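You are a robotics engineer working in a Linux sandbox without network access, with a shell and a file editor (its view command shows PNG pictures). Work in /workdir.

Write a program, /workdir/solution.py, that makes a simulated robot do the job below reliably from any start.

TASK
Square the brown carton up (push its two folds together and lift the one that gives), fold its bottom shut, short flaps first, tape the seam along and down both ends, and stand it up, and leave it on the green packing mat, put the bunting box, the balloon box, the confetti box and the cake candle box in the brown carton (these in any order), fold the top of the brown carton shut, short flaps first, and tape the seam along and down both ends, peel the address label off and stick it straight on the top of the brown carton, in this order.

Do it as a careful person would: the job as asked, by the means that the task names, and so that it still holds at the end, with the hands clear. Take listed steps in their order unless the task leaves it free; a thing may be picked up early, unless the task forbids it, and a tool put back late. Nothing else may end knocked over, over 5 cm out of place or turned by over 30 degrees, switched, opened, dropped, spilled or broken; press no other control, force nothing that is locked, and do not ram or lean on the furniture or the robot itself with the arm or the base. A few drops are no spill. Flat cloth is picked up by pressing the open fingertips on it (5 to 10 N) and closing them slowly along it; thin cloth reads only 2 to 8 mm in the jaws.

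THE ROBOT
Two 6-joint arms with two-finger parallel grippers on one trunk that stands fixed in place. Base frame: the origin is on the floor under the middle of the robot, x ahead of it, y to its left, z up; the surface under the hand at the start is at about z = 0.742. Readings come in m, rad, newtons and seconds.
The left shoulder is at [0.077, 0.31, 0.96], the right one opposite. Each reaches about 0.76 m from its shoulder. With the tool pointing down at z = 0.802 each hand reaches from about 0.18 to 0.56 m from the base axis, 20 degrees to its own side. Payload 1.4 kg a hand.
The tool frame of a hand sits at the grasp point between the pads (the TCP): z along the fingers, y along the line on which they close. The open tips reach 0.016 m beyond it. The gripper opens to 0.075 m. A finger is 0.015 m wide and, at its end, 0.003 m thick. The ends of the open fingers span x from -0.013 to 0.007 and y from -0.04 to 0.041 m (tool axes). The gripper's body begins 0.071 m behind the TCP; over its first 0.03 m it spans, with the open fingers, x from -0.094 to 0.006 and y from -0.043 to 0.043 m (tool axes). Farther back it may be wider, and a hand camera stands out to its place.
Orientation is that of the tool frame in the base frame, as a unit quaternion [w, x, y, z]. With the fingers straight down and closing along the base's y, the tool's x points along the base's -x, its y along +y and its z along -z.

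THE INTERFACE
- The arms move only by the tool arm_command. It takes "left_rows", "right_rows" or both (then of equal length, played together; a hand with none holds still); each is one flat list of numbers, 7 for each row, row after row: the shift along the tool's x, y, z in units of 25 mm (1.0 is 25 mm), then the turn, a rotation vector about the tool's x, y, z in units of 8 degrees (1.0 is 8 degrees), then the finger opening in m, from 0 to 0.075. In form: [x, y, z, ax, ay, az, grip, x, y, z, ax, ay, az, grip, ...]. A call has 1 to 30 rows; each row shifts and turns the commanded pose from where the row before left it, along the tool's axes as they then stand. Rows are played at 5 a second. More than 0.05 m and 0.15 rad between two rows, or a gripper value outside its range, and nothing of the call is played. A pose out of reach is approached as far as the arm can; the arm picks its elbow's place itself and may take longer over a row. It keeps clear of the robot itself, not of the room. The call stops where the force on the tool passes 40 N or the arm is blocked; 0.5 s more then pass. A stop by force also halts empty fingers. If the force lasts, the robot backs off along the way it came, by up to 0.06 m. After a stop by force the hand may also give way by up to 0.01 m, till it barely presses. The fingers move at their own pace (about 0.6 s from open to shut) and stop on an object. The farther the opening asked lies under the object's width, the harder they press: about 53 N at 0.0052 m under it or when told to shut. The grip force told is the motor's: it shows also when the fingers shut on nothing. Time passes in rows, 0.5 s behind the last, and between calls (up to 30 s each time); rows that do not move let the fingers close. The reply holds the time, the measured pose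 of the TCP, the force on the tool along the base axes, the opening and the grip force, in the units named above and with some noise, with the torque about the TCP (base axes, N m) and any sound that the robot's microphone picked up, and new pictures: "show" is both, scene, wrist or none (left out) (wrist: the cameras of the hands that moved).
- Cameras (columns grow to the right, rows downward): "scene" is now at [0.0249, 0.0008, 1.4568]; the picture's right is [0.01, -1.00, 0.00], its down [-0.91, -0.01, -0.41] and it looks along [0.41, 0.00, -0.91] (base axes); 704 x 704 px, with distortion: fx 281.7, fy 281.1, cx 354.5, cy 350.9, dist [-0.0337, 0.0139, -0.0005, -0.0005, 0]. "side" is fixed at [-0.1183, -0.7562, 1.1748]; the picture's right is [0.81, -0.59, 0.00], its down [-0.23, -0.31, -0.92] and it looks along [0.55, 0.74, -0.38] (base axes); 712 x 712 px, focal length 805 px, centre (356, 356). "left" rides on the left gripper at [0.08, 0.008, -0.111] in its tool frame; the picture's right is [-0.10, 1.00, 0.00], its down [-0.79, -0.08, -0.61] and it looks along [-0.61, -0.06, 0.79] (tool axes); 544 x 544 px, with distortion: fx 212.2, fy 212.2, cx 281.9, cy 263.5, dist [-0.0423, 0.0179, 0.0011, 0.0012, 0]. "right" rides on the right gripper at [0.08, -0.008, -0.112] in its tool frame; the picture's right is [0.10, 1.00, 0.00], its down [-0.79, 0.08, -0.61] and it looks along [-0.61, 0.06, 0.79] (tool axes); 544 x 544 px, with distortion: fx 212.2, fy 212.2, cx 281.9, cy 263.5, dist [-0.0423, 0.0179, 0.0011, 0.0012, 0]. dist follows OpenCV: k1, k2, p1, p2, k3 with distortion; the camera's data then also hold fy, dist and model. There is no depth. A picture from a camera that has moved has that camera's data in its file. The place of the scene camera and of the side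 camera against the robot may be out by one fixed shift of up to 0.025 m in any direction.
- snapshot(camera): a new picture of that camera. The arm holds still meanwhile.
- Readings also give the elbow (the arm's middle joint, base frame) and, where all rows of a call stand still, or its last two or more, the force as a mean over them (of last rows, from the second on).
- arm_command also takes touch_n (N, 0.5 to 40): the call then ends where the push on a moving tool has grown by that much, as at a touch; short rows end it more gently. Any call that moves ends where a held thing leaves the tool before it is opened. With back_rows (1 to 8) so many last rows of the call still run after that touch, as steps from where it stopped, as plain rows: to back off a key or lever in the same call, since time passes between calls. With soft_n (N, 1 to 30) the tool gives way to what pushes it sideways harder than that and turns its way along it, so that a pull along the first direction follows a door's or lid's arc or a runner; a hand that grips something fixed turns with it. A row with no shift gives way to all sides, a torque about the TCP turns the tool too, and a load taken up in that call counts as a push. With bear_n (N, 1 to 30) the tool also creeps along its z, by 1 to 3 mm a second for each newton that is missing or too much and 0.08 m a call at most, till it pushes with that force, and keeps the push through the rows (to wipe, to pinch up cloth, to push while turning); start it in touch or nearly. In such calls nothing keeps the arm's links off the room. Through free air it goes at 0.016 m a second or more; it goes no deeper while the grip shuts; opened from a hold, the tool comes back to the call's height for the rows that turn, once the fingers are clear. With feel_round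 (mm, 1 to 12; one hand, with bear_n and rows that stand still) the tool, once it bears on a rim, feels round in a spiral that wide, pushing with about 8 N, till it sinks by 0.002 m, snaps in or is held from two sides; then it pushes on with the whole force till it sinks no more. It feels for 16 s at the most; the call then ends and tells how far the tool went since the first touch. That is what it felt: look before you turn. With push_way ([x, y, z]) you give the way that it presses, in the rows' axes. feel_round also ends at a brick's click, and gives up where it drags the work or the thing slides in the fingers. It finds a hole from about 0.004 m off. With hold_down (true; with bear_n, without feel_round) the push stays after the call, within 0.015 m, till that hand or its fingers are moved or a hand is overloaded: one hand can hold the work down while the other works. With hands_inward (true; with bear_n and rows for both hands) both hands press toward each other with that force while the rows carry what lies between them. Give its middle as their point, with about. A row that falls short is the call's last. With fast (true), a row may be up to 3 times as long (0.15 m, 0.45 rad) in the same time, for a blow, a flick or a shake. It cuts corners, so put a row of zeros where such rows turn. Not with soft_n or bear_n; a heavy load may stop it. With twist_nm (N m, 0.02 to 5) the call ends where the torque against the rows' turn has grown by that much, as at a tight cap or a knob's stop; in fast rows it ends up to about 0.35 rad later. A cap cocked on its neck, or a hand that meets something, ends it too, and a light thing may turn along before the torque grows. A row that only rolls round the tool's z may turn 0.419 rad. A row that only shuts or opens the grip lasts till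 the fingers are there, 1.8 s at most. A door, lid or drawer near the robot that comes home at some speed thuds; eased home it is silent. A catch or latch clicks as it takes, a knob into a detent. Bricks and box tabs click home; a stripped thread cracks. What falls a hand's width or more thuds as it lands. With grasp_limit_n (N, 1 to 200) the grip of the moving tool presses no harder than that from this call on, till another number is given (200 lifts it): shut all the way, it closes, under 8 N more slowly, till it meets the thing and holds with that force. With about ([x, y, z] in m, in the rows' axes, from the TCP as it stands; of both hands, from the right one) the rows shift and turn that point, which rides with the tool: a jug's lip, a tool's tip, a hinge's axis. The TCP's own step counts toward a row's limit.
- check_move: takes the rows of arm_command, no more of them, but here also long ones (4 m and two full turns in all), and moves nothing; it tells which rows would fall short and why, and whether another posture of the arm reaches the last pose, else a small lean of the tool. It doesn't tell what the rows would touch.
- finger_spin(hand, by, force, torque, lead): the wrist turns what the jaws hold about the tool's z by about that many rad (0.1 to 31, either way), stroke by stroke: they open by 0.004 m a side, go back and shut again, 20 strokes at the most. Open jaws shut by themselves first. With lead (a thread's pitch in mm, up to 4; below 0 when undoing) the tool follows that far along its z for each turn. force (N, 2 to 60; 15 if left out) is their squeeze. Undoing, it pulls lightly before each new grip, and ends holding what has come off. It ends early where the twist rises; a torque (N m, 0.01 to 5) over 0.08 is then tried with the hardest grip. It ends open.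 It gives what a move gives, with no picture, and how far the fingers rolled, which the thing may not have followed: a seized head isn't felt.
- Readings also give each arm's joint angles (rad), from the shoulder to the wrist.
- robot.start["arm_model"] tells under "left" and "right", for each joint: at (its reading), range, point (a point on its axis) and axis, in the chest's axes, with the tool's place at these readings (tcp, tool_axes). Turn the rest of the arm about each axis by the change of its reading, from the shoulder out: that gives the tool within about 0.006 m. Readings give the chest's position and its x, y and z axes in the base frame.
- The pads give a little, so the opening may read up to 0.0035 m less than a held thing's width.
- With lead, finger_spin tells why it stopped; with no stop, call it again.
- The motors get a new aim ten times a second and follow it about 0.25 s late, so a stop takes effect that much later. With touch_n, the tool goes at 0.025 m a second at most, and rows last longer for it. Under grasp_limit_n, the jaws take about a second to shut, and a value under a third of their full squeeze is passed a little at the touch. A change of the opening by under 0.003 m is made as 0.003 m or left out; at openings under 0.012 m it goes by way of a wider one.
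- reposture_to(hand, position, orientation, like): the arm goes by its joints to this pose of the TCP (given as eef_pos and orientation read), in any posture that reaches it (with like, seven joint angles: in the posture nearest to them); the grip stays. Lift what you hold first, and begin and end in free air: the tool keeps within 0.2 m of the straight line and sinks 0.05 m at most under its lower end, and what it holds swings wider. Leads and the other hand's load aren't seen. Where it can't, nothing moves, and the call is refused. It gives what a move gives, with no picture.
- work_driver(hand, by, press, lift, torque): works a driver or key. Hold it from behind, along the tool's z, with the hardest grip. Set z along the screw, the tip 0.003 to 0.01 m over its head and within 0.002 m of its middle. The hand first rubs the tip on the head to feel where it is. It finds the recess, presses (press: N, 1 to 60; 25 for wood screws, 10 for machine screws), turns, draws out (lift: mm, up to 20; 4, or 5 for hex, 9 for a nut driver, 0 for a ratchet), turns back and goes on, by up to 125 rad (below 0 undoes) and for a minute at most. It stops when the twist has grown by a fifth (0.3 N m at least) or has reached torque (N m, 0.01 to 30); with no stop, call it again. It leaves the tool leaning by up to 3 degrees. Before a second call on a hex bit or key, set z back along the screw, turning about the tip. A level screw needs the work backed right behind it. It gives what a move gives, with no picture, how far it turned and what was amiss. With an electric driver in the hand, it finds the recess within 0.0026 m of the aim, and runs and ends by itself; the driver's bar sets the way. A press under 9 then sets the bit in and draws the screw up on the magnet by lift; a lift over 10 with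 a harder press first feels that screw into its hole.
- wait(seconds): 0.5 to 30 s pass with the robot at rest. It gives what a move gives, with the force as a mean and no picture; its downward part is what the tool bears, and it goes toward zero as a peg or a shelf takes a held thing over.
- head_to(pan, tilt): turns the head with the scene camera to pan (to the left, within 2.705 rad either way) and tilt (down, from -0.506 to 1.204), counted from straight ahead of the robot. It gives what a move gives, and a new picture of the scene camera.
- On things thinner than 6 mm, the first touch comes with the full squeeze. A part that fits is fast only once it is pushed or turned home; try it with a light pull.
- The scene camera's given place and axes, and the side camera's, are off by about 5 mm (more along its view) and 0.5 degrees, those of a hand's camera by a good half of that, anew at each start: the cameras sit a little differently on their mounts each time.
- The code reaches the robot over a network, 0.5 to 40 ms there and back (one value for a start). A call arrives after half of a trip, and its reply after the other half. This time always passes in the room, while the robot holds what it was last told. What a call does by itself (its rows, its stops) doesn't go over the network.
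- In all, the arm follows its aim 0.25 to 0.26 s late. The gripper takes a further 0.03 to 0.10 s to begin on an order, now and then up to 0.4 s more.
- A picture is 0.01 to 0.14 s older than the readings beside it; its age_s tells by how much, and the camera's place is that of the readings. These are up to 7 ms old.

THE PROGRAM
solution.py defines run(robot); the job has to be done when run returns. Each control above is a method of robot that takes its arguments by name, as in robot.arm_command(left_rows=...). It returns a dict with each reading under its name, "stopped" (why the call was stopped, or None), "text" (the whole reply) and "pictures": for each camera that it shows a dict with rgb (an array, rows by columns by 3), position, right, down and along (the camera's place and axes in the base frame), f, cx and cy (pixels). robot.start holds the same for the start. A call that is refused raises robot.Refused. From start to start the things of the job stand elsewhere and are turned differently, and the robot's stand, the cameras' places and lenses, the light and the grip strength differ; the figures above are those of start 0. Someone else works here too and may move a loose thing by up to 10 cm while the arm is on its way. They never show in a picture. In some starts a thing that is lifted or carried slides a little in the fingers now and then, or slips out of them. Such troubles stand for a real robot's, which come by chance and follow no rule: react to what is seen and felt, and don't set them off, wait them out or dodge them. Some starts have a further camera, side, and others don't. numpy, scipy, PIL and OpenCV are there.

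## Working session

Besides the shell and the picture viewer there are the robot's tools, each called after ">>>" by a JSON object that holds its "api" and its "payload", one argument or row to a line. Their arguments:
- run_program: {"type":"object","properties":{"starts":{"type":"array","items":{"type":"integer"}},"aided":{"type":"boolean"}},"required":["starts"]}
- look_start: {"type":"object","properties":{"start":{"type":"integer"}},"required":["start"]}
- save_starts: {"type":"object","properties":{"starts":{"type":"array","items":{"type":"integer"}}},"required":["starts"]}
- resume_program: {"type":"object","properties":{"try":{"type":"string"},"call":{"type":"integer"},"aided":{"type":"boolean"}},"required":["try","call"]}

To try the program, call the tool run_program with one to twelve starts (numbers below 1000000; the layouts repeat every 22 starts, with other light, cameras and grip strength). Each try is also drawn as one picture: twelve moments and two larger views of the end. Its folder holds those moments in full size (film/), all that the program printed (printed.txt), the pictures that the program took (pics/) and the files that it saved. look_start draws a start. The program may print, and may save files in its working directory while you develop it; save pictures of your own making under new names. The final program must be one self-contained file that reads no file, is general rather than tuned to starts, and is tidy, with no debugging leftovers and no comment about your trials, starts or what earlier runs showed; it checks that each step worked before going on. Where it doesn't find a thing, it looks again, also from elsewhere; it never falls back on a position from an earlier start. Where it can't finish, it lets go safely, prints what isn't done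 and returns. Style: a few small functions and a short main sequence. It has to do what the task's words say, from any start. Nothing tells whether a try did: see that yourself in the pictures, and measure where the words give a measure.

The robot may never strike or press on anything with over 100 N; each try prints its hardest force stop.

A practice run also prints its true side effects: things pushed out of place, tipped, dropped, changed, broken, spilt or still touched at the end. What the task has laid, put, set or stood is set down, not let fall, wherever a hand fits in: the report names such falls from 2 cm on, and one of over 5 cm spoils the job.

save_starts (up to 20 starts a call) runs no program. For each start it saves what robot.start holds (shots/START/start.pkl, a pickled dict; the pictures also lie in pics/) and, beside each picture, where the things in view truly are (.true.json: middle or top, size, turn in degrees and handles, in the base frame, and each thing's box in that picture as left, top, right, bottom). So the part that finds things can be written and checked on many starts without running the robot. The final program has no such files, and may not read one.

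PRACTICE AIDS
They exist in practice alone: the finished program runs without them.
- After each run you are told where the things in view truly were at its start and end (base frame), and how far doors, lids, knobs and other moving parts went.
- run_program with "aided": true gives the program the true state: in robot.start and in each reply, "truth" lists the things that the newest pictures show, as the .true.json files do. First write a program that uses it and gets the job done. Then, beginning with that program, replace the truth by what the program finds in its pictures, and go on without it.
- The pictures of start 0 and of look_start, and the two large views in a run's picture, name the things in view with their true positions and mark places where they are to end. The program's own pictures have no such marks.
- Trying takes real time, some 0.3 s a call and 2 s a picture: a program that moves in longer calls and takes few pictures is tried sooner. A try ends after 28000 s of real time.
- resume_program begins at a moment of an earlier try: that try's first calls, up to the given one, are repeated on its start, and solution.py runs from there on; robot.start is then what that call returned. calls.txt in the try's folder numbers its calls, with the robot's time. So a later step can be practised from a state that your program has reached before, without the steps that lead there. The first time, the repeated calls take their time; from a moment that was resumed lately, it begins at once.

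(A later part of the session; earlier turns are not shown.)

```bash
cd /workdir; cat src/a_geom.py src/b_cam.py src/c_move.py
```

```text
import contextlib
import copy
import heapq
import re
from itertools import chain as joined, product

import cv2
import numpy as np
from scipy.optimize import least_squares
from scipy.spatial.transform import Rotation

DEG = np.pi / 180
SIDE = {"left": 1, "right": -1}
OPEN, TIP = 0.075, 0.016


class Failed(Exception):
    """A step that cannot be finished."""


# ---------------------------------------------------------------- geometry

def V(*a):
    return np.array(a, float)


X, Y, Z = np.eye(3)
DOWN = np.diag([-1.0, 1.0, -1.0])


def unit(v):
    return np.asarray(v, float) / np.linalg.norm(v)


def cross(a, b):
    if a.ndim > 1 or b.ndim > 1:
        return np.cross(a, b)
    return V(a[1] * b[2] - a[2] * b[1], a[2] * b[0] - a[0] * b[2], a[0] * b[1] - a[1] * b[0])


def rot(v):
    return cv2.Rodrigues(np.asarray(v, float))[0]


def rotvec(R):
    return Rotation.from_matrix(R).as_rotvec()


def wrap(a, period=2 * np.pi):
    return (a + period / 2) % period - period / 2


def frame(z, x):
    """The tool axes with the fingers along z and the camera's side toward x."""
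    z = unit(z)
    x = unit(x - z * (x @ z))
    return np.column_stack([x, cross(z, x), z])


def between(a, b, t):
    return a[0] + (b[0] - a[0]) * t, a[1] @ rot(rotvec(a[1].T @ b[1]) * t)


# ---------------------------------------------------------------- arm kinematics

LOW = V(-2.583, -1.536, 0.035, -1.536, 0.035, -2.059)
HIGH = V(2.583, 2.059, 3.054, 1.536, 3.107, 2.059)
UPPER, FORE, REACH = 0.264, np.hypot(0.245, 0.06), 0.511
GIVE = 1 / V(340, 380, 300, 13.8, 14.2, 10.8)
FLEX = V(0.001, 0.001, 0.001, 0.011, 0.007, 0.007)
CAMERA = V(0.08, 0, -0.111)


def shoulder(side):
    return V(0.06, 0.3 * SIDE[side], 0.96)


def joints_for(side, p, R):
    """The six joint angles for a tool pose, and the room left to the nearest limit."""
    w = p - 0.1662 * R[:, 2] - 0.044 * R[:, 0] - shoulder(side)
    yaw = np.arctan2(w[1], w[0])
    A = rot(-yaw * Z) @ R
    swing, pitch = np.arcsin(np.clip(A[1, 2], -1, 1)), np.arctan2(-A[2, 2], A[0, 2])
    B = rot(-swing * Z) @ rot(-pitch * Y) @ A
    r, z = np.hypot(w[0], w[1]) - 0.02 - 0.074 * np.cos(pitch), w[2] + 0.074 * np.sin(pitch)
    spare = REACH - np.hypot(r, z)
    r, z, d = V(r, z, np.hypot(r, z)) * min(1, REACH / np.hypot(r, z))
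    lift = np.arctan2(r, z) - np.arccos(np.clip((UPPER**2 + d * d - FORE**2) / (2 * UPPER * d), -1, 1))
    fore = np.arctan2(UPPER * np.cos(lift) - z, r - UPPER * np.sin(lift)) + np.arctan2(0.06, 0.245)
    q = V(yaw, lift, fore - lift + np.pi / 2, pitch - fore, swing + np.pi / 2, np.arctan2(B[2, 1], B[1, 1]))
    return q, min((q - LOW).min(), (HIGH - q).min(), spare * 8)


def chain(side, q):
    """The tool's pose for six joint angles, with a point on each joint's axis and the axes."""
    links = [(Z, 0, 0.02 * X), (Y, 0, UPPER * Z), (Y, np.pi / 2, V(0.245, 0, 0.06)),
             (Y, 0, 0.074 * X), (Z, np.pi / 2, 0 * X), (X, 0, 0 * X)]
    p, R, points, axes = shoulder(side), np.eye(3), [], []
    for angle, (axis, zero, link) in zip(q, links):
        points.append(p)
        axes.append(R @ axis)
        R = R @ rot(axis * (angle - zero))
        p = p + R @ link
    R = R @ rot(Y * np.pi / 2)
    return p + R @ V(0.044, 0, 0.1662), R, np.array(points), np.array(axes)


def error_terms(side, p, R):
    """How joint offsets, sag, the arm's seat and the camera's seat each shift and turn the tool."""
    _, _, P, A = chain(side, joints_for(side, p, R)[0])
    J = np.vstack([cross(A, p - P).T, A.T])
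    masses = [((P[1] + P[2]) / 2, 1.0, 1), ((P[2] + P[3]) / 2, 0.9, 2), (P[4], 0.5, 3), (P[4] + R[:, 2] * 0.06, 0.8, 5)]
    load = [sum(cross(c - P[i], -9.8 * m * Z) @ A[i] for c, m, k in masses if k >= i) for i in range(6)]
    seat, lens = np.eye(6), np.kron(np.eye(2), R)
    seat[:3, 3:] = cross(np.eye(3), p - P[0]).T
    lens[:3, 3:] = cross(R.T, -R @ CAMERA).T
    return np.hstack([J, (J * load)[:, 1:5], seat, lens])


ERROR_MEAN = np.r_[np.zeros(6), 0.001, 0.0, 0.011, 0.007, np.zeros(12)]
ERROR_SPREAD = np.r_[0.015, 0.015, 0.02, 0.03, 0.03, 0.03, 0.001, 0.001, 0.004, 0.006,
                     0.012, 0.012, 0.004, 0.01, 0.01, 0.012, [0.002] * 3, [0.005] * 3]


# ---------------------------------------------------------------- the room that an arm takes

FINGER = np.array([(0, 0.002, 0.013, 0.004), (-0.004, 0.003, 0, 0.007), (0, 0.005, -0.02, 0.007), (-0.025, 0.005, -0.02, 0.007),
                   (-0.002, 0.008, -0.04, 0.009), (-0.045, 0.008, -0.04, 0.009), (-0.002, 0.015, -0.057, 0.009),
                   (-0.045, 0.015, -0.057, 0.009), (-0.087, 0.015, -0.057, 0.009)])
PALM = np.array([(x, y, -0.074, 0.013) for x in (-0.005, -0.045, -0.085) for y in (-0.031, 0, 0.031)]
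                + [(-0.044, 0, z, 0.031) for z in (-0.1, -0.13, -0.165)]
                + [(0.015, 0, -0.122, 0.008), (0.045, 0, -0.122, 0.008), (0.087, 0, -0.12, 0.019)])


def balls(side, pose, opening=0.0):
    """Balls (x, y, z, radius) that fill the hand and the arm; the first two are the fingertips."""
    p, R = pose
    fingers = np.stack([(FINGER + [0, opening / 2, 0, 0]) * [1, s, 1, 1] for s in (1, -1)], 1).reshape(-1, 4)
    hand = np.vstack([fingers, PALM])
    _, _, P, A = chain(side, joints_for(side, p, R)[0])
    arm = [(*(P[4] + A[4] * 0.06), 0.04), (*(P[4] + (P[3] - P[4]) * 0.6), 0.036), (*P[3], 0.045), (*P[2], 0.05)]
    bend = P[2] + cross(unit(P[3] - P[2]), A[2]) * 0.06
    arm += [(*(bend + (P[3] - bend) * t), 0.036) for t in (0.1, 0.3, 0.5, 0.7, 0.85)]
    return np.vstack([np.column_stack([p + hand[:, :3] @ R.T, hand[:, 3]]), arm])


CORNERS = np.array(list(product((-1.0, 1.0), repeat=3)))


class Block:
    """A box in the room: its middle, its axes and its half sizes."""

    def __init__(self, p, R, half):
        self.p, self.R, self.half = np.asarray(p, float), R, np.asarray(half, float)

    def points(self, shares):
        return self.p + (shares * self.half) @ self.R.T

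    def clearance(self, balls):
        d = abs((balls[:, :3] - self.p) @ self.R) - self.half
        return (np.linalg.norm(np.maximum(d, 0), axis=1) + np.minimum(d.max(1), 0) - balls[:, 3]).min()


PLINTH = Block(V(0.04, 0, 0.816), np.eye(3), V(0.12, 0.45, 0.05))
TABLE = Block(V(0.6, 0, 0.64), np.eye(3), V(0.5, 1, 0.1))


# ---------------------------------------------------------------- cameras

class Camera:
    """One picture, its colours balanced on the table, with the place it was taken from."""

    def __init__(self, shot):
        self.rgb = shot["rgb"]
        self.p = np.array(shot["position"], float)
        self.R = Rotation.from_matrix(np.column_stack([shot["right"], shot["down"], shot["along"]])).as_matrix()
        self.f, self.c = V(shot["f"], shot.get("fy", shot["f"])), V(shot["cx"], shot["cy"])
        self.k = np.array(shot.get("dist", [0] * 5), float)
        some = self.rgb[::4, ::4].reshape(-1, 3).astype(np.float32)
        grey = some[(np.ptp(some, axis=1) < 0.45 * some.mean(1)) & (some.max(1) < 252)]
        white = np.median(grey[grey.min(1) >= np.percentile(grey.min(1), 85)], 0)
        self.image = self.rgb.astype(np.float32) / white

    def pixel(self, P):
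        Q = (np.asarray(P, float) - self.p) @ self.R
        depth = np.maximum(Q[..., 2], 1e-3)
        x, y = np.clip(Q[..., 0] / depth, -3, 3), np.clip(Q[..., 1] / depth, -3, 3)
        k, r = self.k, x * x + y * y
        g = 1 + r * (k[0] + r * (k[1] + r * k[4]))
        return np.stack([x * g + 2 * k[2] * x * y + k[3] * (r + 2 * x * x),
                         y * g + k[2] * (r + 2 * y * y) + 2 * k[3] * x * y], -1) * self.f + self.c

    def ray(self, uv):
        uv = np.asarray(uv, float)
        K = np.array([[self.f[0], 0, self.c[0]], [0, self.f[1], self.c[1]], [0, 0, 1]])
        xy = cv2.undistortPoints(uv.reshape(-1, 1, 2), K, self.k).reshape(uv.shape)
        return np.concatenate([xy, np.ones(xy.shape[:-1] + (1,))], -1) @ self.R.T

    def on_level(self, uv, z):
        d = self.ray(uv)
        return self.p + d * ((z - self.p[2]) / d[..., 2:])

    def moved(self, x, pivot):
        cam, R = copy.copy(self), rot(x[3:6])
        cam.R, cam.p = R @ self.R, pivot + R @ (self.p - pivot) + x[:3]
        return cam


def sample(image, uv):
    """The image's values at these pixels; nan outside it."""
    flat = uv.reshape(len(uv), -1, 2).astype(np.float32)
    out = cv2.remap(image, flat[..., 0], flat[..., 1], cv2.INTER_LINEAR, borderValue=(np.nan,) * 4)
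    return out.reshape(uv.shape[:-1] + image.shape[2:])


# ---------------------------------------------------------------- the mat as a measuring grid

MAT, MAT_TOP, TABLE_TOP = V(0.16, 0.22), 0.742, 0.74


def mat_green(image):
    r, g, b = np.moveaxis(cv2.blur(image, (3, 3)), -1, 0)
    return (g > 1.2 * r) & (g > 0.98 * b) & (b > 0.92 * r) & (g > 0.14) & (g < 0.75)


def mat_marks(step=0.0125):
    """Points on the mat's printed lines and on its rim, their normals, and which are on the rim."""
    xs, ys = np.arange(-0.1375, 0.14, step), np.arange(-0.1875, 0.19, step)
    marks = [(x, y, 0, 1, 0) for y in np.arange(-4, 5) * 0.05 for x in xs if abs(x % 0.05 - 0.025) > 0.006]
    marks += [(x, y, 1, 0, 0) for x in np.arange(-2.5, 3) * 0.05 for y in ys if abs(wrap(y, 0.05)) > 0.006]
    for s in (1, -1):
        marks += [(x, s * MAT[1], 0, s, 1) for x in np.arange(-0.15, 0.151, step)]
        marks += [(s * MAT[0], y, s, 0, 1) for y in np.arange(-0.2125, 0.213, step)]
    m = np.array(marks)
    return m[:, :2] @ [X, Y], m[:, 2:4] @ [X, Y], m[:, 4] > 0


def rough_mat_fit(cam, mat, pivot, green, spread):
    """The shift and turn of the camera that bring green inside the mat's rim and white outside it."""
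    white = cv2.erode((cam.image.min(2) > 0.7).astype(np.uint8), np.ones((7, 7)))

    def rays(mask):
        d = cam.ray(np.argwhere(mask[::5, ::5] > 0)[:, ::-1] * 5.0) if mask[::5, ::5].any() else np.zeros((0, 3))
        d = d[d[:, 2] < -0.3]
        P = cam.p + d * ((mat[2] - cam.p[2]) / d[:, 2:]) - mat
        return d[(abs(P[:, :2]) < MAT + 0.08).all(1)]

    inside, outside = rays(cv2.erode(green, np.ones((3, 3)))), rays(white)
    d, sign = np.vstack([inside, outside]), np.r_[np.ones(len(inside)), -np.ones(len(outside))]

    def misfit(x):
        p, e = cam.moved(x, pivot).p, d @ rot(x[3:]).T
        P = p + e * ((mat[2] - p[2]) / e[:, 2:]) - mat
        return np.r_[np.maximum(0, sign * (abs(P[:, :2]) - MAT).max(1) + 0.003) / 0.008, 2 * x / spread]

    return least_squares(misfit, np.zeros(6), loss="cauchy", x_scale=spread, max_nfev=25).x


def fit_to_mat(cam, mat, pivot, spread, rough=False):
    """The shift and turn about pivot that put the camera where the mat's lines say, with its covariance."""
    marks, normals, rim = mat_marks()
    green, light = mat_green(cam.image).astype(np.float32), np.ascontiguousarray(cam.image[..., 0])
    x = rough_mat_fit(cam, mat, pivot, green, spread) if rough else np.zeros(6)
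    for reach in (0.018, 0.012, 0.007, 0.005):
        now, t, k = cam.moved(x, pivot), np.arange(-reach - 0.006, reach + 0.00601, 0.0005), 12
        uv = now.pixel(mat + marks[:, None] + normals[:, None] * t[:, None])
        lum, on = cv2.blur(sample(light, uv), (3, 1)), sample(green, uv) > 0.5
        before, after = lum[:, :-2 * k], lum[:, 2 * k:]
        line = (lum[:, k:-k] - np.maximum(before, after)) * (on[:, :-2 * k] & on[:, 2 * k:])
        edge = (lum[:, k + 2:2 - k] - lum[:, k - 2:-k - 2]) * (on[:, :-2 * k] & (after > 0.6)) * 1.5
        score = cv2.blur(np.nan_to_num(np.where(rim[:, None], edge, line)), (3, 1))
        best = score.argmax(1)
        i = np.flatnonzero((score.max(1) > 0.06) & (best > 0) & (best < score.shape[1] - 1)
                           & ((mat + marks - now.p) @ now.R[:, 2] > 0.04))
        if len(i) < 30:
            return None
        a, b, c = (score[i, best[i] + n] for n in (-1, 0, 1))
        found = t[best[i] + k] + 0.00025 * (a - c) / np.minimum(a - 2 * b + c, -1e-6)
        d = (mat + marks[i] + normals[i] * found[:, None] - now.p) @ now.R
        weight = np.minimum(np.linalg.norm(uv[i, -1] - uv[i, 0], axis=1) / np.ptp(t), 1200) / (100 * reach)

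        def misfit(x):
            there = cam.moved(x, pivot)
            e = d @ there.R.T
            P = there.p + e * ((mat[2] - there.p[2]) / e[:, 2:]) - mat
            return np.r_[((P - marks[i]) * normals[i]).sum(1) * weight, x / spread]

        fit = least_squares(misfit, x, loss="cauchy", x_scale=spread)
        x = fit.x
    return (x, np.linalg.inv(fit.jac.T @ fit.jac)) if np.median(abs(fit.fun[:-6])) < 0.8 else None


# ---------------------------------------------------------------- moving

class Hand:
    """One arm: its last commanded pose, and what is known of how its readings differ from the truth."""

    def __init__(self, side, reply):
        self.side, self.s = side, SIDE[side]
        self.read(reply)
        self.aim, self.grip, self.trim, self.astray = self.reading, OPEN, np.zeros(3), False
        self.hold()
        self.error, self.doubt = ERROR_MEAN.copy(), np.diag(ERROR_SPREAD**2)

    def hold(self, load=np.zeros((0, 4)), weight=0.0, centre=0 * Z, source=None):
        """Note what the hand holds: balls that fill it, its weight and its centre of gravity (tool axes), and where it took it."""
        self.load, self.weight, self.centre, self.source = load, weight, centre, source

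    def read(self, reply):
        w, x, y, z = reply[self.side + "_orientation"]
        self.reading = np.array(reply[self.side + "_eef_pos"]), Rotation.from_quat([x, y, z, w]).as_matrix()
        self.force = np.array(reply.get(self.side + "_mean force", reply[self.side + "_contact_force"]))
        self.torque, self.opening = np.array(reply[self.side + "_wrist_torque"]), reply[self.side + "_opening"]
        self.squeeze = reply[self.side + "_finger_force"]

    def offset(self, pose, terms=16):
        return error_terms(self.side, *pose)[:, :terms] @ self.error[:terms]

    def to_true(self, pose):
        e = self.offset(pose)
        return pose[0] + e[:3], rot(e[3:]) @ pose[1]

    def to_reading(self, pose):
        guess = pose
        for _ in range(2):
            e = self.offset(guess)
            guess = pose[0] - e[:3], rot(-e[3:]) @ pose[1]
        return guess

    def learn(self, H, seen, noise):
        gain = self.doubt @ H.T @ np.linalg.inv(H @ self.doubt @ H.T + noise)
        self.error = self.error + gain @ (seen - H @ self.error)
        self.doubt = self.doubt - gain @ H @ self.doubt

    def room(self, pose):
        return joints_for(self.side, *self.to_reading(pose))[1]

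    def body(self, pose):
        """Balls that fill the arm, the hand and what it holds."""
        held = np.column_stack([pose[0] + self.load[:, :3] @ pose[1].T, self.load[:, 3]])
        return np.vstack([balls(self.side, pose[:2], pose[2] if len(pose) > 2 else self.grip), held])

    @property
    def pose(self):
        return self.to_true(self.reading)

    def command(self, pose):
        """What to aim at so that the hand comes to this pose while it exerts the pose's force there."""
        p, R = self.to_reading(pose[:2])
        wrench = self.weight * np.r_[Z, cross(R @ self.centre, Z)]
        if len(pose) > 3:
            wrench += np.r_[pose[3], cross(R[:, 2] * TIP, pose[3])] if len(pose[3]) == 3 else pose[3]
        if wrench.any():
            q = joints_for(self.side, p, R)[0]
            _, _, P, A = chain(self.side, q)
            p, R = chain(self.side, q + (GIVE + FLEX) * (cross(A, p - P) @ wrench[:3] + A @ wrench[3:]))[:2]
        return p + self.trim, R


class Rig:
    """The robot, with absolute moves in the frame in which the head camera sees the mat."""

    def __init__(self, robot):
        self.robot, self.reply = robot, robot.start
        self.left, self.right = self.hands = [Hand(side, robot.start) for side in SIDE]
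        self.mat = self.head_error = self.drawings = self.carton = self.gun_home = None
        self.things, self.stowed, self.heard, self.strips = {}, {}, set(), {BOTTOM: 0, TOP: 0}
        self.troubled = self.whole_strip = False

    def call(self, name, **args):
        try:
            self.reply = getattr(self.robot, name)(**args)
        except self.robot.Refused as refusal:
            raise Failed(f"the robot refused a call ({refusal})") from refusal
        self.heard.update(re.findall(r"\w+", " ".join(re.findall(r"heard:(.*)", self.reply.get("text", "")))))
        for hand in self.hands:
            if hand.side + "_eef_pos" in self.reply:
                hand.read(self.reply)
        return self.reply

    def play(self, tracks, **options):
        """Play one (pose as read, opening) a row for each hand."""
        length = max(len(track) for track in tracks.values())
        tracks = {hand: track + track[-1:] * (length - len(track)) for hand, track in tracks.items()}
        for first in range(0, length, 30):
            parts, args = {hand: track[first:first + 30] for hand, track in tracks.items()}, {}
            for hand, part in parts.items():
                (p, R), rows = hand.aim, []
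                for (p1, R1), grip in part:
                    rows += [*(R.T @ (p1 - p) / 0.025), *(rotvec(R.T @ R1) / (8 * DEG)), grip]
                    p, R = p1, R1
                args[hand.side + "_rows"] = [float(v) for v in rows]
            reply = self.call("arm_command", **args, **options)
            short = re.search(r"row (\d+):.*short by ([\d.]+) m and ([\d.]+) rad", reply["text"])
            for hand, part in parts.items():
                poses, hand.grip = [hand.aim] + [pose for pose, _ in part], part[-1][1]
                hand.aim, hand.astray = poses[-1], hand.astray or bool(short)
                if short:
                    a, b = poses[int(short[1]) - 1:][:2]
                    missed = (float(short[2]) + 0.14 * float(short[3])) * (f"{hand.side} hand out of reach" in reply["text"])
                    hand.aim = between(a, b, max(0.0, 1 - missed / (gap(a, b) + 1e-9)))
            if reply["stopped"]:
                for hand in self.hands:
                    hand.aim, hand.astray = hand.reading, True
                raise Failed("a move was stopped")
            if short and max(gap(hand.aim, track[-1][0]) for hand, track in tracks.items()) > 0.015:
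                raise Failed("a move fell short")

    def move(self, paths, speed=0.2, turn=0.7, rest=0, **options):
        """Lead each hand through its waypoints (position, axes[, opening]), in step with the other."""
        legs = max(len(path) for path in paths.values())
        tracks = {hand: [] for hand in paths}
        last = {hand: (hand.aim, hand.grip) for hand in paths}
        for leg in range(legs):
            ends = {hand: (hand.command(path[leg]), path[leg][2] if len(path[leg]) > 2 else last[hand][1])
                    if leg < len(path) else last[hand] for hand, path in paths.items()}
            rows = max(rows_needed(last[hand][0], ends[hand][0], speed, turn) for hand in paths)
            for hand in paths:
                tracks[hand] += [(within_reach(hand.side, between(last[hand][0], ends[hand][0], (n + 1) / rows)), ends[hand][1])
                                 for n in range(rows)]
            last = ends
        self.play({hand: track + track[-1:] * rest for hand, track in tracks.items()}, **options)

    def swing(self, goals, **options):
        """Bring each hand to its pose by turning all joints evenly."""
        tracks = {}
        for hand, goal in goals.items():
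            if hand.room(goal[:2]) < 0:
                raise Failed(f"a pose of the {hand.side} hand is out of reach")
            hand.trim = np.zeros(3)
            grip = goal[2] if len(goal) > 2 else hand.grip
            tracks[hand] = [(pose, grip) for pose in sweep(hand.side, hand.aim, hand.command(goal))]
        self.play(tracks, **options)

    def travel(self, hand, goal, blocks=()):
        """Bring a hand to a pose, round the things, these blocks and the other hand."""
        other = self.other(hand)
        vias = route(hand, goal, [*self.things.values(), *blocks], other.body(other.pose))
        hand.trim = np.zeros(3)
        aims = [hand.aim] + [hand.command(pose) for pose in [*vias, goal]]
        self.play({hand: [(pose, goal[2]) for a, b in zip(aims, aims[1:]) for pose in sweep(hand.side, a, b)]})

    def reset(self, hand, pose):
        """Send a hand to a pose by its joints, so that its aim is known again after a stop."""
        hand.trim = np.zeros(3)
        p, R = hand.command(pose)
        self.call("reposture_to", hand=hand.side, position=p.tolist(), orientation=np.roll(Rotation.from_matrix(R).as_quat(), 1).tolist())
        hand.aim, hand.astray = (p, R), False

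    def other(self, hand):
        return self.right if hand is self.left else self.left

    def settle(self, poses, within=0.001, speed=0.1):
        """Go to poses in free air, and take out what the soft joints leave of the way."""
        for _ in range(4):
            self.move({hand: [pose] for hand, pose in poses.items()}, speed=speed, rest=1)
            misses = {hand: pose[0] - hand.pose[0] for hand, pose in poses.items()}
            if max(np.linalg.norm(miss) for miss in misses.values()) < within:
                break
            for hand, miss in misses.items():
                hand.trim = np.clip(hand.trim + 0.9 * miss, -0.04, 0.04)

    def grip(self, hand, opening, **options):
        self.play({hand: [(hand.aim, opening)] * 2}, **options)
        return hand.opening

    def look(self, hand):
        """A picture of the hand's camera, placed by the mat where that shows; the arm's errors are learnt from it."""
        raw, pivot = Camera(self.call("snapshot", camera=hand.side)["pictures"][hand.side]), hand.reading[0]
        H = error_terms(hand.side, *hand.reading)
        slack = np.r_[[0.0008] * 3, [0.3 * DEG] * 3]
        spread = np.sqrt(np.diag(H @ hand.doubt @ H.T) + slack**2)
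        known = H @ hand.error
        cam = raw.moved(known, pivot)
        fit = fit_to_mat(cam, self.mat, pivot + known[:3], 3 * spread, rough=spread[3:].max() > DEG)
        if fit is None or (abs(fit[0]) > 5 * spread).any():
            return cam
        hand.learn(H, known + fit[0], fit[1] + np.diag(slack**2))
        return cam.moved(fit[0], pivot + known[:3])


def gap(a, b):
    return np.linalg.norm(a[0] - b[0]) + 0.1 * np.linalg.norm(a[1] - b[1])


def within_reach(side, pose):
    """The pose itself, or one close to it where it lies just beyond the arm's limits."""
    q, room = joints_for(side, *pose)
    nearest = pose if room >= 0 else chain(side, np.clip(q, LOW, HIGH))[:2]
    if gap(nearest, pose) > 0.025:
        raise Failed(f"a move of the {side} hand is out of reach")
    room < 0 and say('   projected %.4f' % gap(nearest, pose))  # DEV
    return nearest


def sweep(side, a, b, pace=1.0):
    """Poses from a to b with all joints turning evenly, each within one row's reach of the last."""
    q0, q1 = joints_for(side, *a)[0], joints_for(side, *b)[0]
    poses = [chain(side, q0 + (q1 - q0) * t)[:2] for t in np.linspace(0, 1, 9)]
    rows = int(np.ceil(8 / pace * max(max(np.linalg.norm(b[0] - a[0]) / 0.042, np.linalg.norm(rotvec(a[1].T @ b[1])) / 0.135)
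                                      for a, b in zip(poses, poses[1:])) + 1e-6))
    return [chain(side, q0 + (q1 - q0) * (n + 1) / rows)[:2] for n in range(rows)]


def rows_needed(a, b, speed, turn):
    return int(max(1, np.ceil(np.linalg.norm(b[0] - a[0]) / (0.2 * speed) - 0.02),
                   np.ceil(np.linalg.norm(rotvec(a[1].T @ b[1])) / (0.2 * turn) - 0.02)))


def parked(hand):
    return V(0.2, 0.5 * hand.s, 0.99), rot(hand.s * 0.5 * Z) @ DOWN


def calibrate(rig):
    """Show each hand's camera the mat from several postures."""
    views = [(-0.07, 0.17, 0.17, -10, 25, 0), (-0.09, 0.10, 0.14, -75, 25, 20), (-0.12, 0.03, 0.13, -20, 5, -25),
             (-0.11, 0.14, 0.14, 50, 25, 25), (-0.02, 0.20, 0.15, -70, 20, -25), (-0.08, 0.12, 0.2, -30, 40, 0)]
    for hand in rig.hands:
        for x, y, z, yaw, pitch, roll in views:
            R = rot(hand.s * yaw * DEG * Z) @ rot(-pitch * DEG * Y) @ rot(hand.s * roll * DEG * X) @ DOWN
            p = rig.mat + V(x, hand.s * y, z)
            while hand.room((p, R)) < 0.1 and p[0] > 0.25:
                p = p - 0.02 * X
            if hand.room((p, R)) > 0.05:
                rig.swing({hand: (p, R)})
                rig.look(hand)
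        rig.swing({hand: parked(hand)})
    common = np.mean([hand.error[10:12] for hand in rig.hands], 0)
    rig.mat[:2] -= common
    for hand in rig.hands:
        hand.error[10:12] -= common
```

```bash
cd /workdir; cat src/d_plan.py src/e_carton.py src/g_handle.py
```

```text
# ---------------------------------------------------------------- choosing poses

def level(yaw):
    return V(np.cos(yaw), np.sin(yaw), 0)


def bearing(d):
    return np.arctan2(d[1], d[0])


def lean(yaw, pitch, camera=0):
    """Tool axes: fingers toward yaw and pitch below level; the camera under them (0), left (90) or right (-90)."""
    z, left = level(yaw * DEG) * np.cos(pitch * DEG) - Z * np.sin(pitch * DEG), level((yaw + 90) * DEG)
    return frame(z, cross(left, z) * np.cos(camera * DEG) + left * np.sin(camera * DEG))


def tips(p, R, opening=0.0):
    """The pose that has the middle of the fingertips at p."""
    return p - R[:, 2] * TIP, R, opening


def low_tip(p, R, opening):
    """The pose that has the lower finger's tip at p."""
    return tips(p + R[:, 1] * np.sign(R[2, 1]) * (opening / 2 + 0.0015), R, opening)


def apart(a, b):
    return (np.linalg.norm(a[:, None, :3] - b[None, :, :3], axis=2) - a[:, None, 3] - b[None, :, 3]).min()


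def room_at(hand, pose, blocks, other=None):
    """The room that a pose leaves to the joints' limits and to the things around (m, roughly); about -1 where the robot won't aim."""
    room = joints_for(hand.side, *pose[:2])[1]
    if room < 0.03:
        return room - 1
    body = hand.body(pose)
    own = min(0.15 * room, PLINTH.clearance(body), 1.0 if other is None else apart(body, other))
    if own < 0.035 or len(pose) > 3:
        aim = hand.command(pose)
        aimed = balls(hand.side, aim)
        spare = min(0.15 * joints_for(hand.side, *aim)[1], PLINTH.clearance(aimed))
        if spare < 0.001:
            return spare - 1
        own = min(own, spare + 0.005, 1.0 if other is None else apart(aimed, other) + 0.005)
    return min(own, TABLE.clearance(body[10:]) + 0.004, *[block.clearance(body) for block in blocks])


def margin(hand, path, blocks=(), other=None, floor=-1.0):
    least = 1.0
    for n, pose in enumerate(path):
        least = min(least, room_at(hand, pose, blocks, None if other is None else other[min(n, len(other) - 1)]))
        if least < floor:
            break
    return least


def overhead(hand, x=0.36, y=0.42):
    return V(x, y * hand.s, 1.2), lean(-20 * hand.s, 25), 0.0


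def route(hand, goal, blocks, other):
    """The poses by which to swing to the goal so that the way is short and keeps clear."""
    nodes, grip = [hand.pose, goal[:2]], goal[2]
    for p, R in nodes[:2]:
        back, out = -0.05 * R[:, 2], 0.08 * hand.s * Y
        nodes += [(p + step, R) for step in (0.05 * Z, 0.12 * Z, 0.2 * Z, back, back + 0.08 * Z, out + 0.08 * Z, out + 0.16 * Z)]
    nodes += [parked(hand), (V(0.33, 0.3 * hand.s, 1.06), lean(0, 55)), (V(0.3, 0.45 * hand.s, 0.98), lean(0, 55)),
              overhead(hand)[:2], overhead(hand, 0.44, 0.08)[:2]]
    nodes = nodes[:2] + [node for node in nodes[2:] if hand.room(node) > 0.05]
    ends = min(room_at(hand, (*nodes[0], hand.grip), blocks, other), room_at(hand, goal, blocks, other), 0.003)
    queue, done = [(0.0, 0, (0,), True)], set()
    while queue:
        cost, last, way, checked = heapq.heappop(queue)
        if last in done:
            continue
        if not checked:
            rooms = np.array([room_at(hand, (*pose, grip), blocks, other) for pose in sweep(hand.side, nodes[way[-2]], nodes[last], 0.6)])
            if rooms.min() > ends - 0.006:
                heapq.heappush(queue, (cost + (np.maximum(0, 0.03 - rooms) ** 2).sum() * 4000, last, way, True))
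        elif last == 1:
            return [nodes[n] for n in way[1:-1]]
        else:
            done.add(last)
            for n in set(range(len(nodes))) - done:
                heapq.heappush(queue, (cost + 0.3 + 5 * gap(nodes[last], nodes[n]), n, way + (n,), False))
    raise Failed(f"the {hand.side} hand finds no free way")


def choose(hand, options, blocks=(), other=None, enough=0.025):
    """The first of these paths that leaves enough room, or else the one that leaves most."""
    best, most = None, -np.inf
    for path in options:
        room = margin(hand, path, blocks, other, most)
        if room > most:
            best, most = path, room
        if most >= enough:
            break
    best and most<0.004 and say('   choose', hand.side, '%.3f' % most, best[0][1][:, 2], best[0][1][:, 0], why(hand,best,blocks,other) if most<0.015 else '')  # DEV
    if most < -0.01:
        raise Failed(f"there is no room for the {hand.side} hand")
    return best


def bodies(hand, path):
    return [hand.body(pose) for pose in path]


def leanings(hand, p, pitches=(60, 50, 70, 40), turns=(0, 20, -20, 40, -40)):
    """Easy tool axes for touching the point p from above."""
    ahead = bearing(p - shoulder(hand.side)) / DEG
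    return [lean(ahead - hand.s * turn, pitch) for turn in turns for pitch in pitches]


def raised(pose, height):
    return (pose[0] + height * Z, *pose[1:])


def pushing(pose, force):
    return (*pose[:3], force)


def backed(pose, distance, opening=None):
    return pose[0] - pose[1][:, 2] * distance, pose[1], pose[2] if opening is None else opening


def choose_hand(rig, ways, blocks, hands, enough=0.025):
    """The hand, and the path of those that ways offers for it, that leave most room."""
    offers = []
    for hand in hands:
        with contextlib.suppress(Failed):
            path = choose(hand, ways(hand), blocks, enough=enough)
            offers.append((min(margin(hand, path, blocks), enough) - 0.01 * gap(hand.pose, path[0]), hand, path))
    if not offers:
        raise Failed("neither hand has room")
    return max(offers, key=lambda offer: offer[0])[1:]


def park(rig, hand, carton):
    if gap(hand.pose, parked(hand)) > 0.03:
        try:
            rig.travel(hand, (*parked(hand), hand.grip), carton.blocks())
        except Failed:
            hand.astray = True
    if hand.astray:
        rig.reset(hand, parked(hand))


def set_down(rig, hand, pose, blocks):
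    """Bring what the hand holds down to this pose, let go of it and rise."""
    rig.travel(hand, (*raised(pose, 0.06)[:2], 0.0), blocks)
    rig.settle({hand: raised(pose, 0.06)[:2]}, within=0.002)
    rig.move({hand: [raised(pose, 0.006)[:2]]}, speed=0.07)
    hand.hold()
    rig.move({hand: [pose[:2]]}, speed=0.04, rest=1)
    rig.grip(hand, pose[2])
    rig.move({hand: [raised(pose, 0.06)]}, speed=0.1)


def withdraw(rig, carton):
    """Get both hands out of whatever went wrong: what one still holds goes back to where it lay."""
    for hand in sorted(rig.hands, key=lambda hand: hand.source is not None):
        with contextlib.suppress(Failed):
            holding = hand.source is not None and hand.opening > 0.012 and hand.squeeze > 4
            if not holding:
                hand.hold()
            if gap(hand.pose, parked(hand)) > 0.03:
                pose, hand.trim = (*hand.pose, 0.0 if holding else min(OPEN, hand.opening + 0.015)), np.zeros(3)
                rig.move({hand: [pose]}, speed=0.05, rest=2)
                rig.move({hand: max(([backed(pose, 0.05)], [raised(pose, 0.06)], [raised(backed(pose, 0.03), 0.03)]),
                                    key=lambda path: margin(hand, path, carton.blocks()))}, speed=0.06)
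            if holding:
                set_down(rig, hand, hand.source, carton.blocks())


# ---------------------------------------------------------------- the carton

LONG, WIDE, TALL, BOARD, FLAP = 0.21, 0.15, 0.101, 0.0035, 0.076
WALLS = ("front", "right", "back", "left")
BOTTOM, TOP = -1, 1
LYING = np.column_stack([-Y, X, Z])


class Carton:
    """The carton: the middle of its front wall's inside, its axes (along, bottom to top, front to back) and its folds."""

    def __init__(self, p, R, skew=2 * DEG, flaps=None):
        self.p, self.R, self.skew = np.asarray(p, float), R, skew
        self.flaps = flaps or {(wall, end): 0.0 for wall in WALLS for end in (BOTTOM, TOP)}

    def but(self, **changes):
        other = copy.copy(self)
        other.flaps = dict(self.flaps)
        vars(other).update(changes)
        return other

    def spot(self, u, v, w):
        return self.p + self.R @ V(u, v, w)

    @property
    def middle(self):
        return self.spot(WIDE / 2 * np.cos(self.skew), 0, WIDE / 2 * np.sin(self.skew))

    @property
    def top(self):
        return self.middle + (TALL + BOARD) / 2 * Z

    def placed(self, middle, R):
        return self.but(p=middle - R @ self.R.T @ (self.middle - self.p), R=R)

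    def wall(self, name):
        """The wall as a block: its x runs round the carton, its z points inward."""
        side, k = WIDE * V(np.cos(self.skew), 0, np.sin(self.skew)), WALLS.index(name)
        corners = [-X * LONG / 2, X * LONG / 2, X * LONG / 2 + side, -X * LONG / 2 + side]
        a, b = corners[k], corners[(k + 1) % 4]
        along = unit(b - a)
        inward = cross(along, Y)
        return Block(self.spot(*((a + b) / 2 - inward * BOARD / 2)), self.R @ np.column_stack([along, Y, inward]),
                     V(np.linalg.norm(b - a) / 2, TALL / 2 - BOARD * (k % 2), BOARD / 2))

    def facing(self, way):
        return min(WALLS, key=lambda name: self.wall(name).R[:, 2] @ way)

    @property
    def seam(self):
        """The way along the carton that leads to the robot's left."""
        return self.R[:, 0] * np.sign(self.R[1, 0])

    @property
    def near(self):
        return self.facing(cross(Z, self.seam))

    @property
    def far(self):
        return self.facing(cross(self.seam, Z))

    def folded(self, name, angle):
        return self.but(flaps={**self.flaps, (name, self.upper): angle})

    def shut(self, end):
        return min(self.flaps[wall, end] for wall in WALLS) > 78 * DEG

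    @property
    def rigid(self):
        """Whether shut flaps at one end keep it square."""
        return self.shut(BOTTOM) or self.shut(TOP)

    def like(self, other, within, turn=6 * DEG):
        return np.linalg.norm((self.p - other.p)[:2]) < within and np.linalg.norm(rotvec(self.R @ other.R.T)) < turn

    @property
    def upper(self):
        return TOP if self.R[2, 1] > 0 else BOTTOM

    def on_flap(self, name, end, angle=None):
        """The middle of the flap's crease, the way to its free edge, and the way that it folds."""
        wall, angle = self.wall(name), self.flaps[name, end] if angle is None else angle
        out, inward = wall.R[:, 1] * end, wall.R[:, 2]
        return (wall.p + out * wall.half[1], out * np.cos(angle) + inward * np.sin(angle),
                inward * np.cos(angle) - out * np.sin(angle))

    def flap(self, name, end):
        crease, out, inward = self.on_flap(name, end)
        return Block(crease + out * FLAP / 2, np.column_stack([cross(out, inward), out, inward]),
                     V(self.wall(name).half[0] - 0.003, FLAP / 2, BOARD / 2))

    def blocks(self):
        return [self.wall(name) for name in WALLS] + [self.flap(*key) for key in self.flaps]


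# ---------------------------------------------------------------- handling the carton by a flap

def turning(carton, goal, angle, height):
    """The steps by which the carton is lifted, turned by angle about its length and set down like goal."""
    rest = rotvec(goal.R @ (rot(carton.seam * angle) @ carton.R).T)
    last = min(height, goal.middle[2] + 0.025)
    return [carton, *[carton.placed(V(*(carton.middle + (goal.middle - carton.middle) * t)[:2], np.interp(t, (0.7, 1), (height, last))),
                                    rot(rest * t) @ rot(carton.seam * angle * t) @ carton.R)
                      for t in np.linspace(0, 1, int(abs(angle) / 0.39) + 4)], goal]


def take_flap(rig, steps, name, end, hands, grips, dip=0.0):
    """Pinch a long flap so that the hand can go through the steps; grips offers where along it, how far out and how slanting.

    With dip, the hand comes turned ahead by that much about the crease."""
    first, flaps = steps[0], [step.flap(name, end) for step in steps]
    crease, out, inward = first.on_flap(name, end)

    def ways(hand):
        for (along, radius, swing), side in product(grips(hand), (1, -1)):
            z = -out * np.cos(swing * DEG) - hand.s * first.seam * np.sin(swing * DEG)
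            p, R = crease + out * radius + first.seam * along, frame(z, cross(inward, z) * side)
            poses = [(flap.p + flap.R @ flaps[0].R.T @ (p - flaps[0].p), flap.R @ flaps[0].R.T @ R, 0.0) for flap in flaps]
            poses[0], opening = (p, rot(cross(inward, out) * dip) @ R, 0.0), min(0.03 + 0.04 * dip, OPEN)
            yield [backed(poses[0], 0.05, opening), backed(poses[0], 0, opening), *poses, backed(poses[-1], 0.045, 0.03)]

    hand, path = choose_hand(rig, ways, list(rig.things.values()), hands)
    park(rig, rig.other(hand), first)
    rig.travel(hand, path[0], first.blocks())
    confirm(rig, first)
    rig.move({hand: path[1:2]}, speed=0.1)
    if not 0.001 < rig.grip(hand, 0.0, grasp_limit_n=35) < 0.0055:
        raise Failed("the fingers missed the flap")
    return hand, path[2:]


def lead(rig, hand, path):
    """Go through the path with the pinched flap, and let go."""
    rig.move({hand: path[:-1]}, speed=0.08, turn=0.4, rest=1)
    rig.grip(hand, 0.03)
    rig.move({hand: path[-1:]}, speed=0.1)


def take_near_flap(rig, steps, hands):
    """Pinch the near flap from above, or from its end where it leans in."""
    carton = steps[0]
    ends = (70, 85) if carton.flaps[carton.near, carton.upper] > 12 * DEG else ()
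    return take_flap(rig, steps, carton.near, carton.upper, hands,
                     lambda hand: [(hand.s * 0.05, 0.058, swing) for swing in (45, 35, 55)]
                     + [(hand.s * (LONG / 2 - 0.02), 0.056, swing) for swing in ends])


def slide(rig, carton, goal):
    """Draw the standing carton to goal by its near flap."""
    lead(rig, *take_near_flap(rig, turning(carton, goal, 0, carton.middle[2] + 0.003), rig.hands))
    return goal


def hold_down(rig, carton, spots, poses):
    """Press the left fingertips on the shut carton, at one of these spots from its top's middle, clear of the right hand in these poses.

    Returns the path by which to let go."""
    presses = [tips(carton.top + spot + 0.003 * Z, lean(yaw, pitch)) for spot, pitch, yaw in product(spots, (45, 55, 35), (-30, -15, -45))]
    above, press, firmly = choose(rig.left, [[raised(press, 0.04), press, pushing(press, -18 * Z)] for press in presses], (),
                                  [np.vstack(bodies(rig.right, poses))])
    rig.travel(rig.left, above, carton.blocks())
    rig.move({rig.left: [press, firmly]}, speed=0.06, rest=1)
    return [press, above]
```

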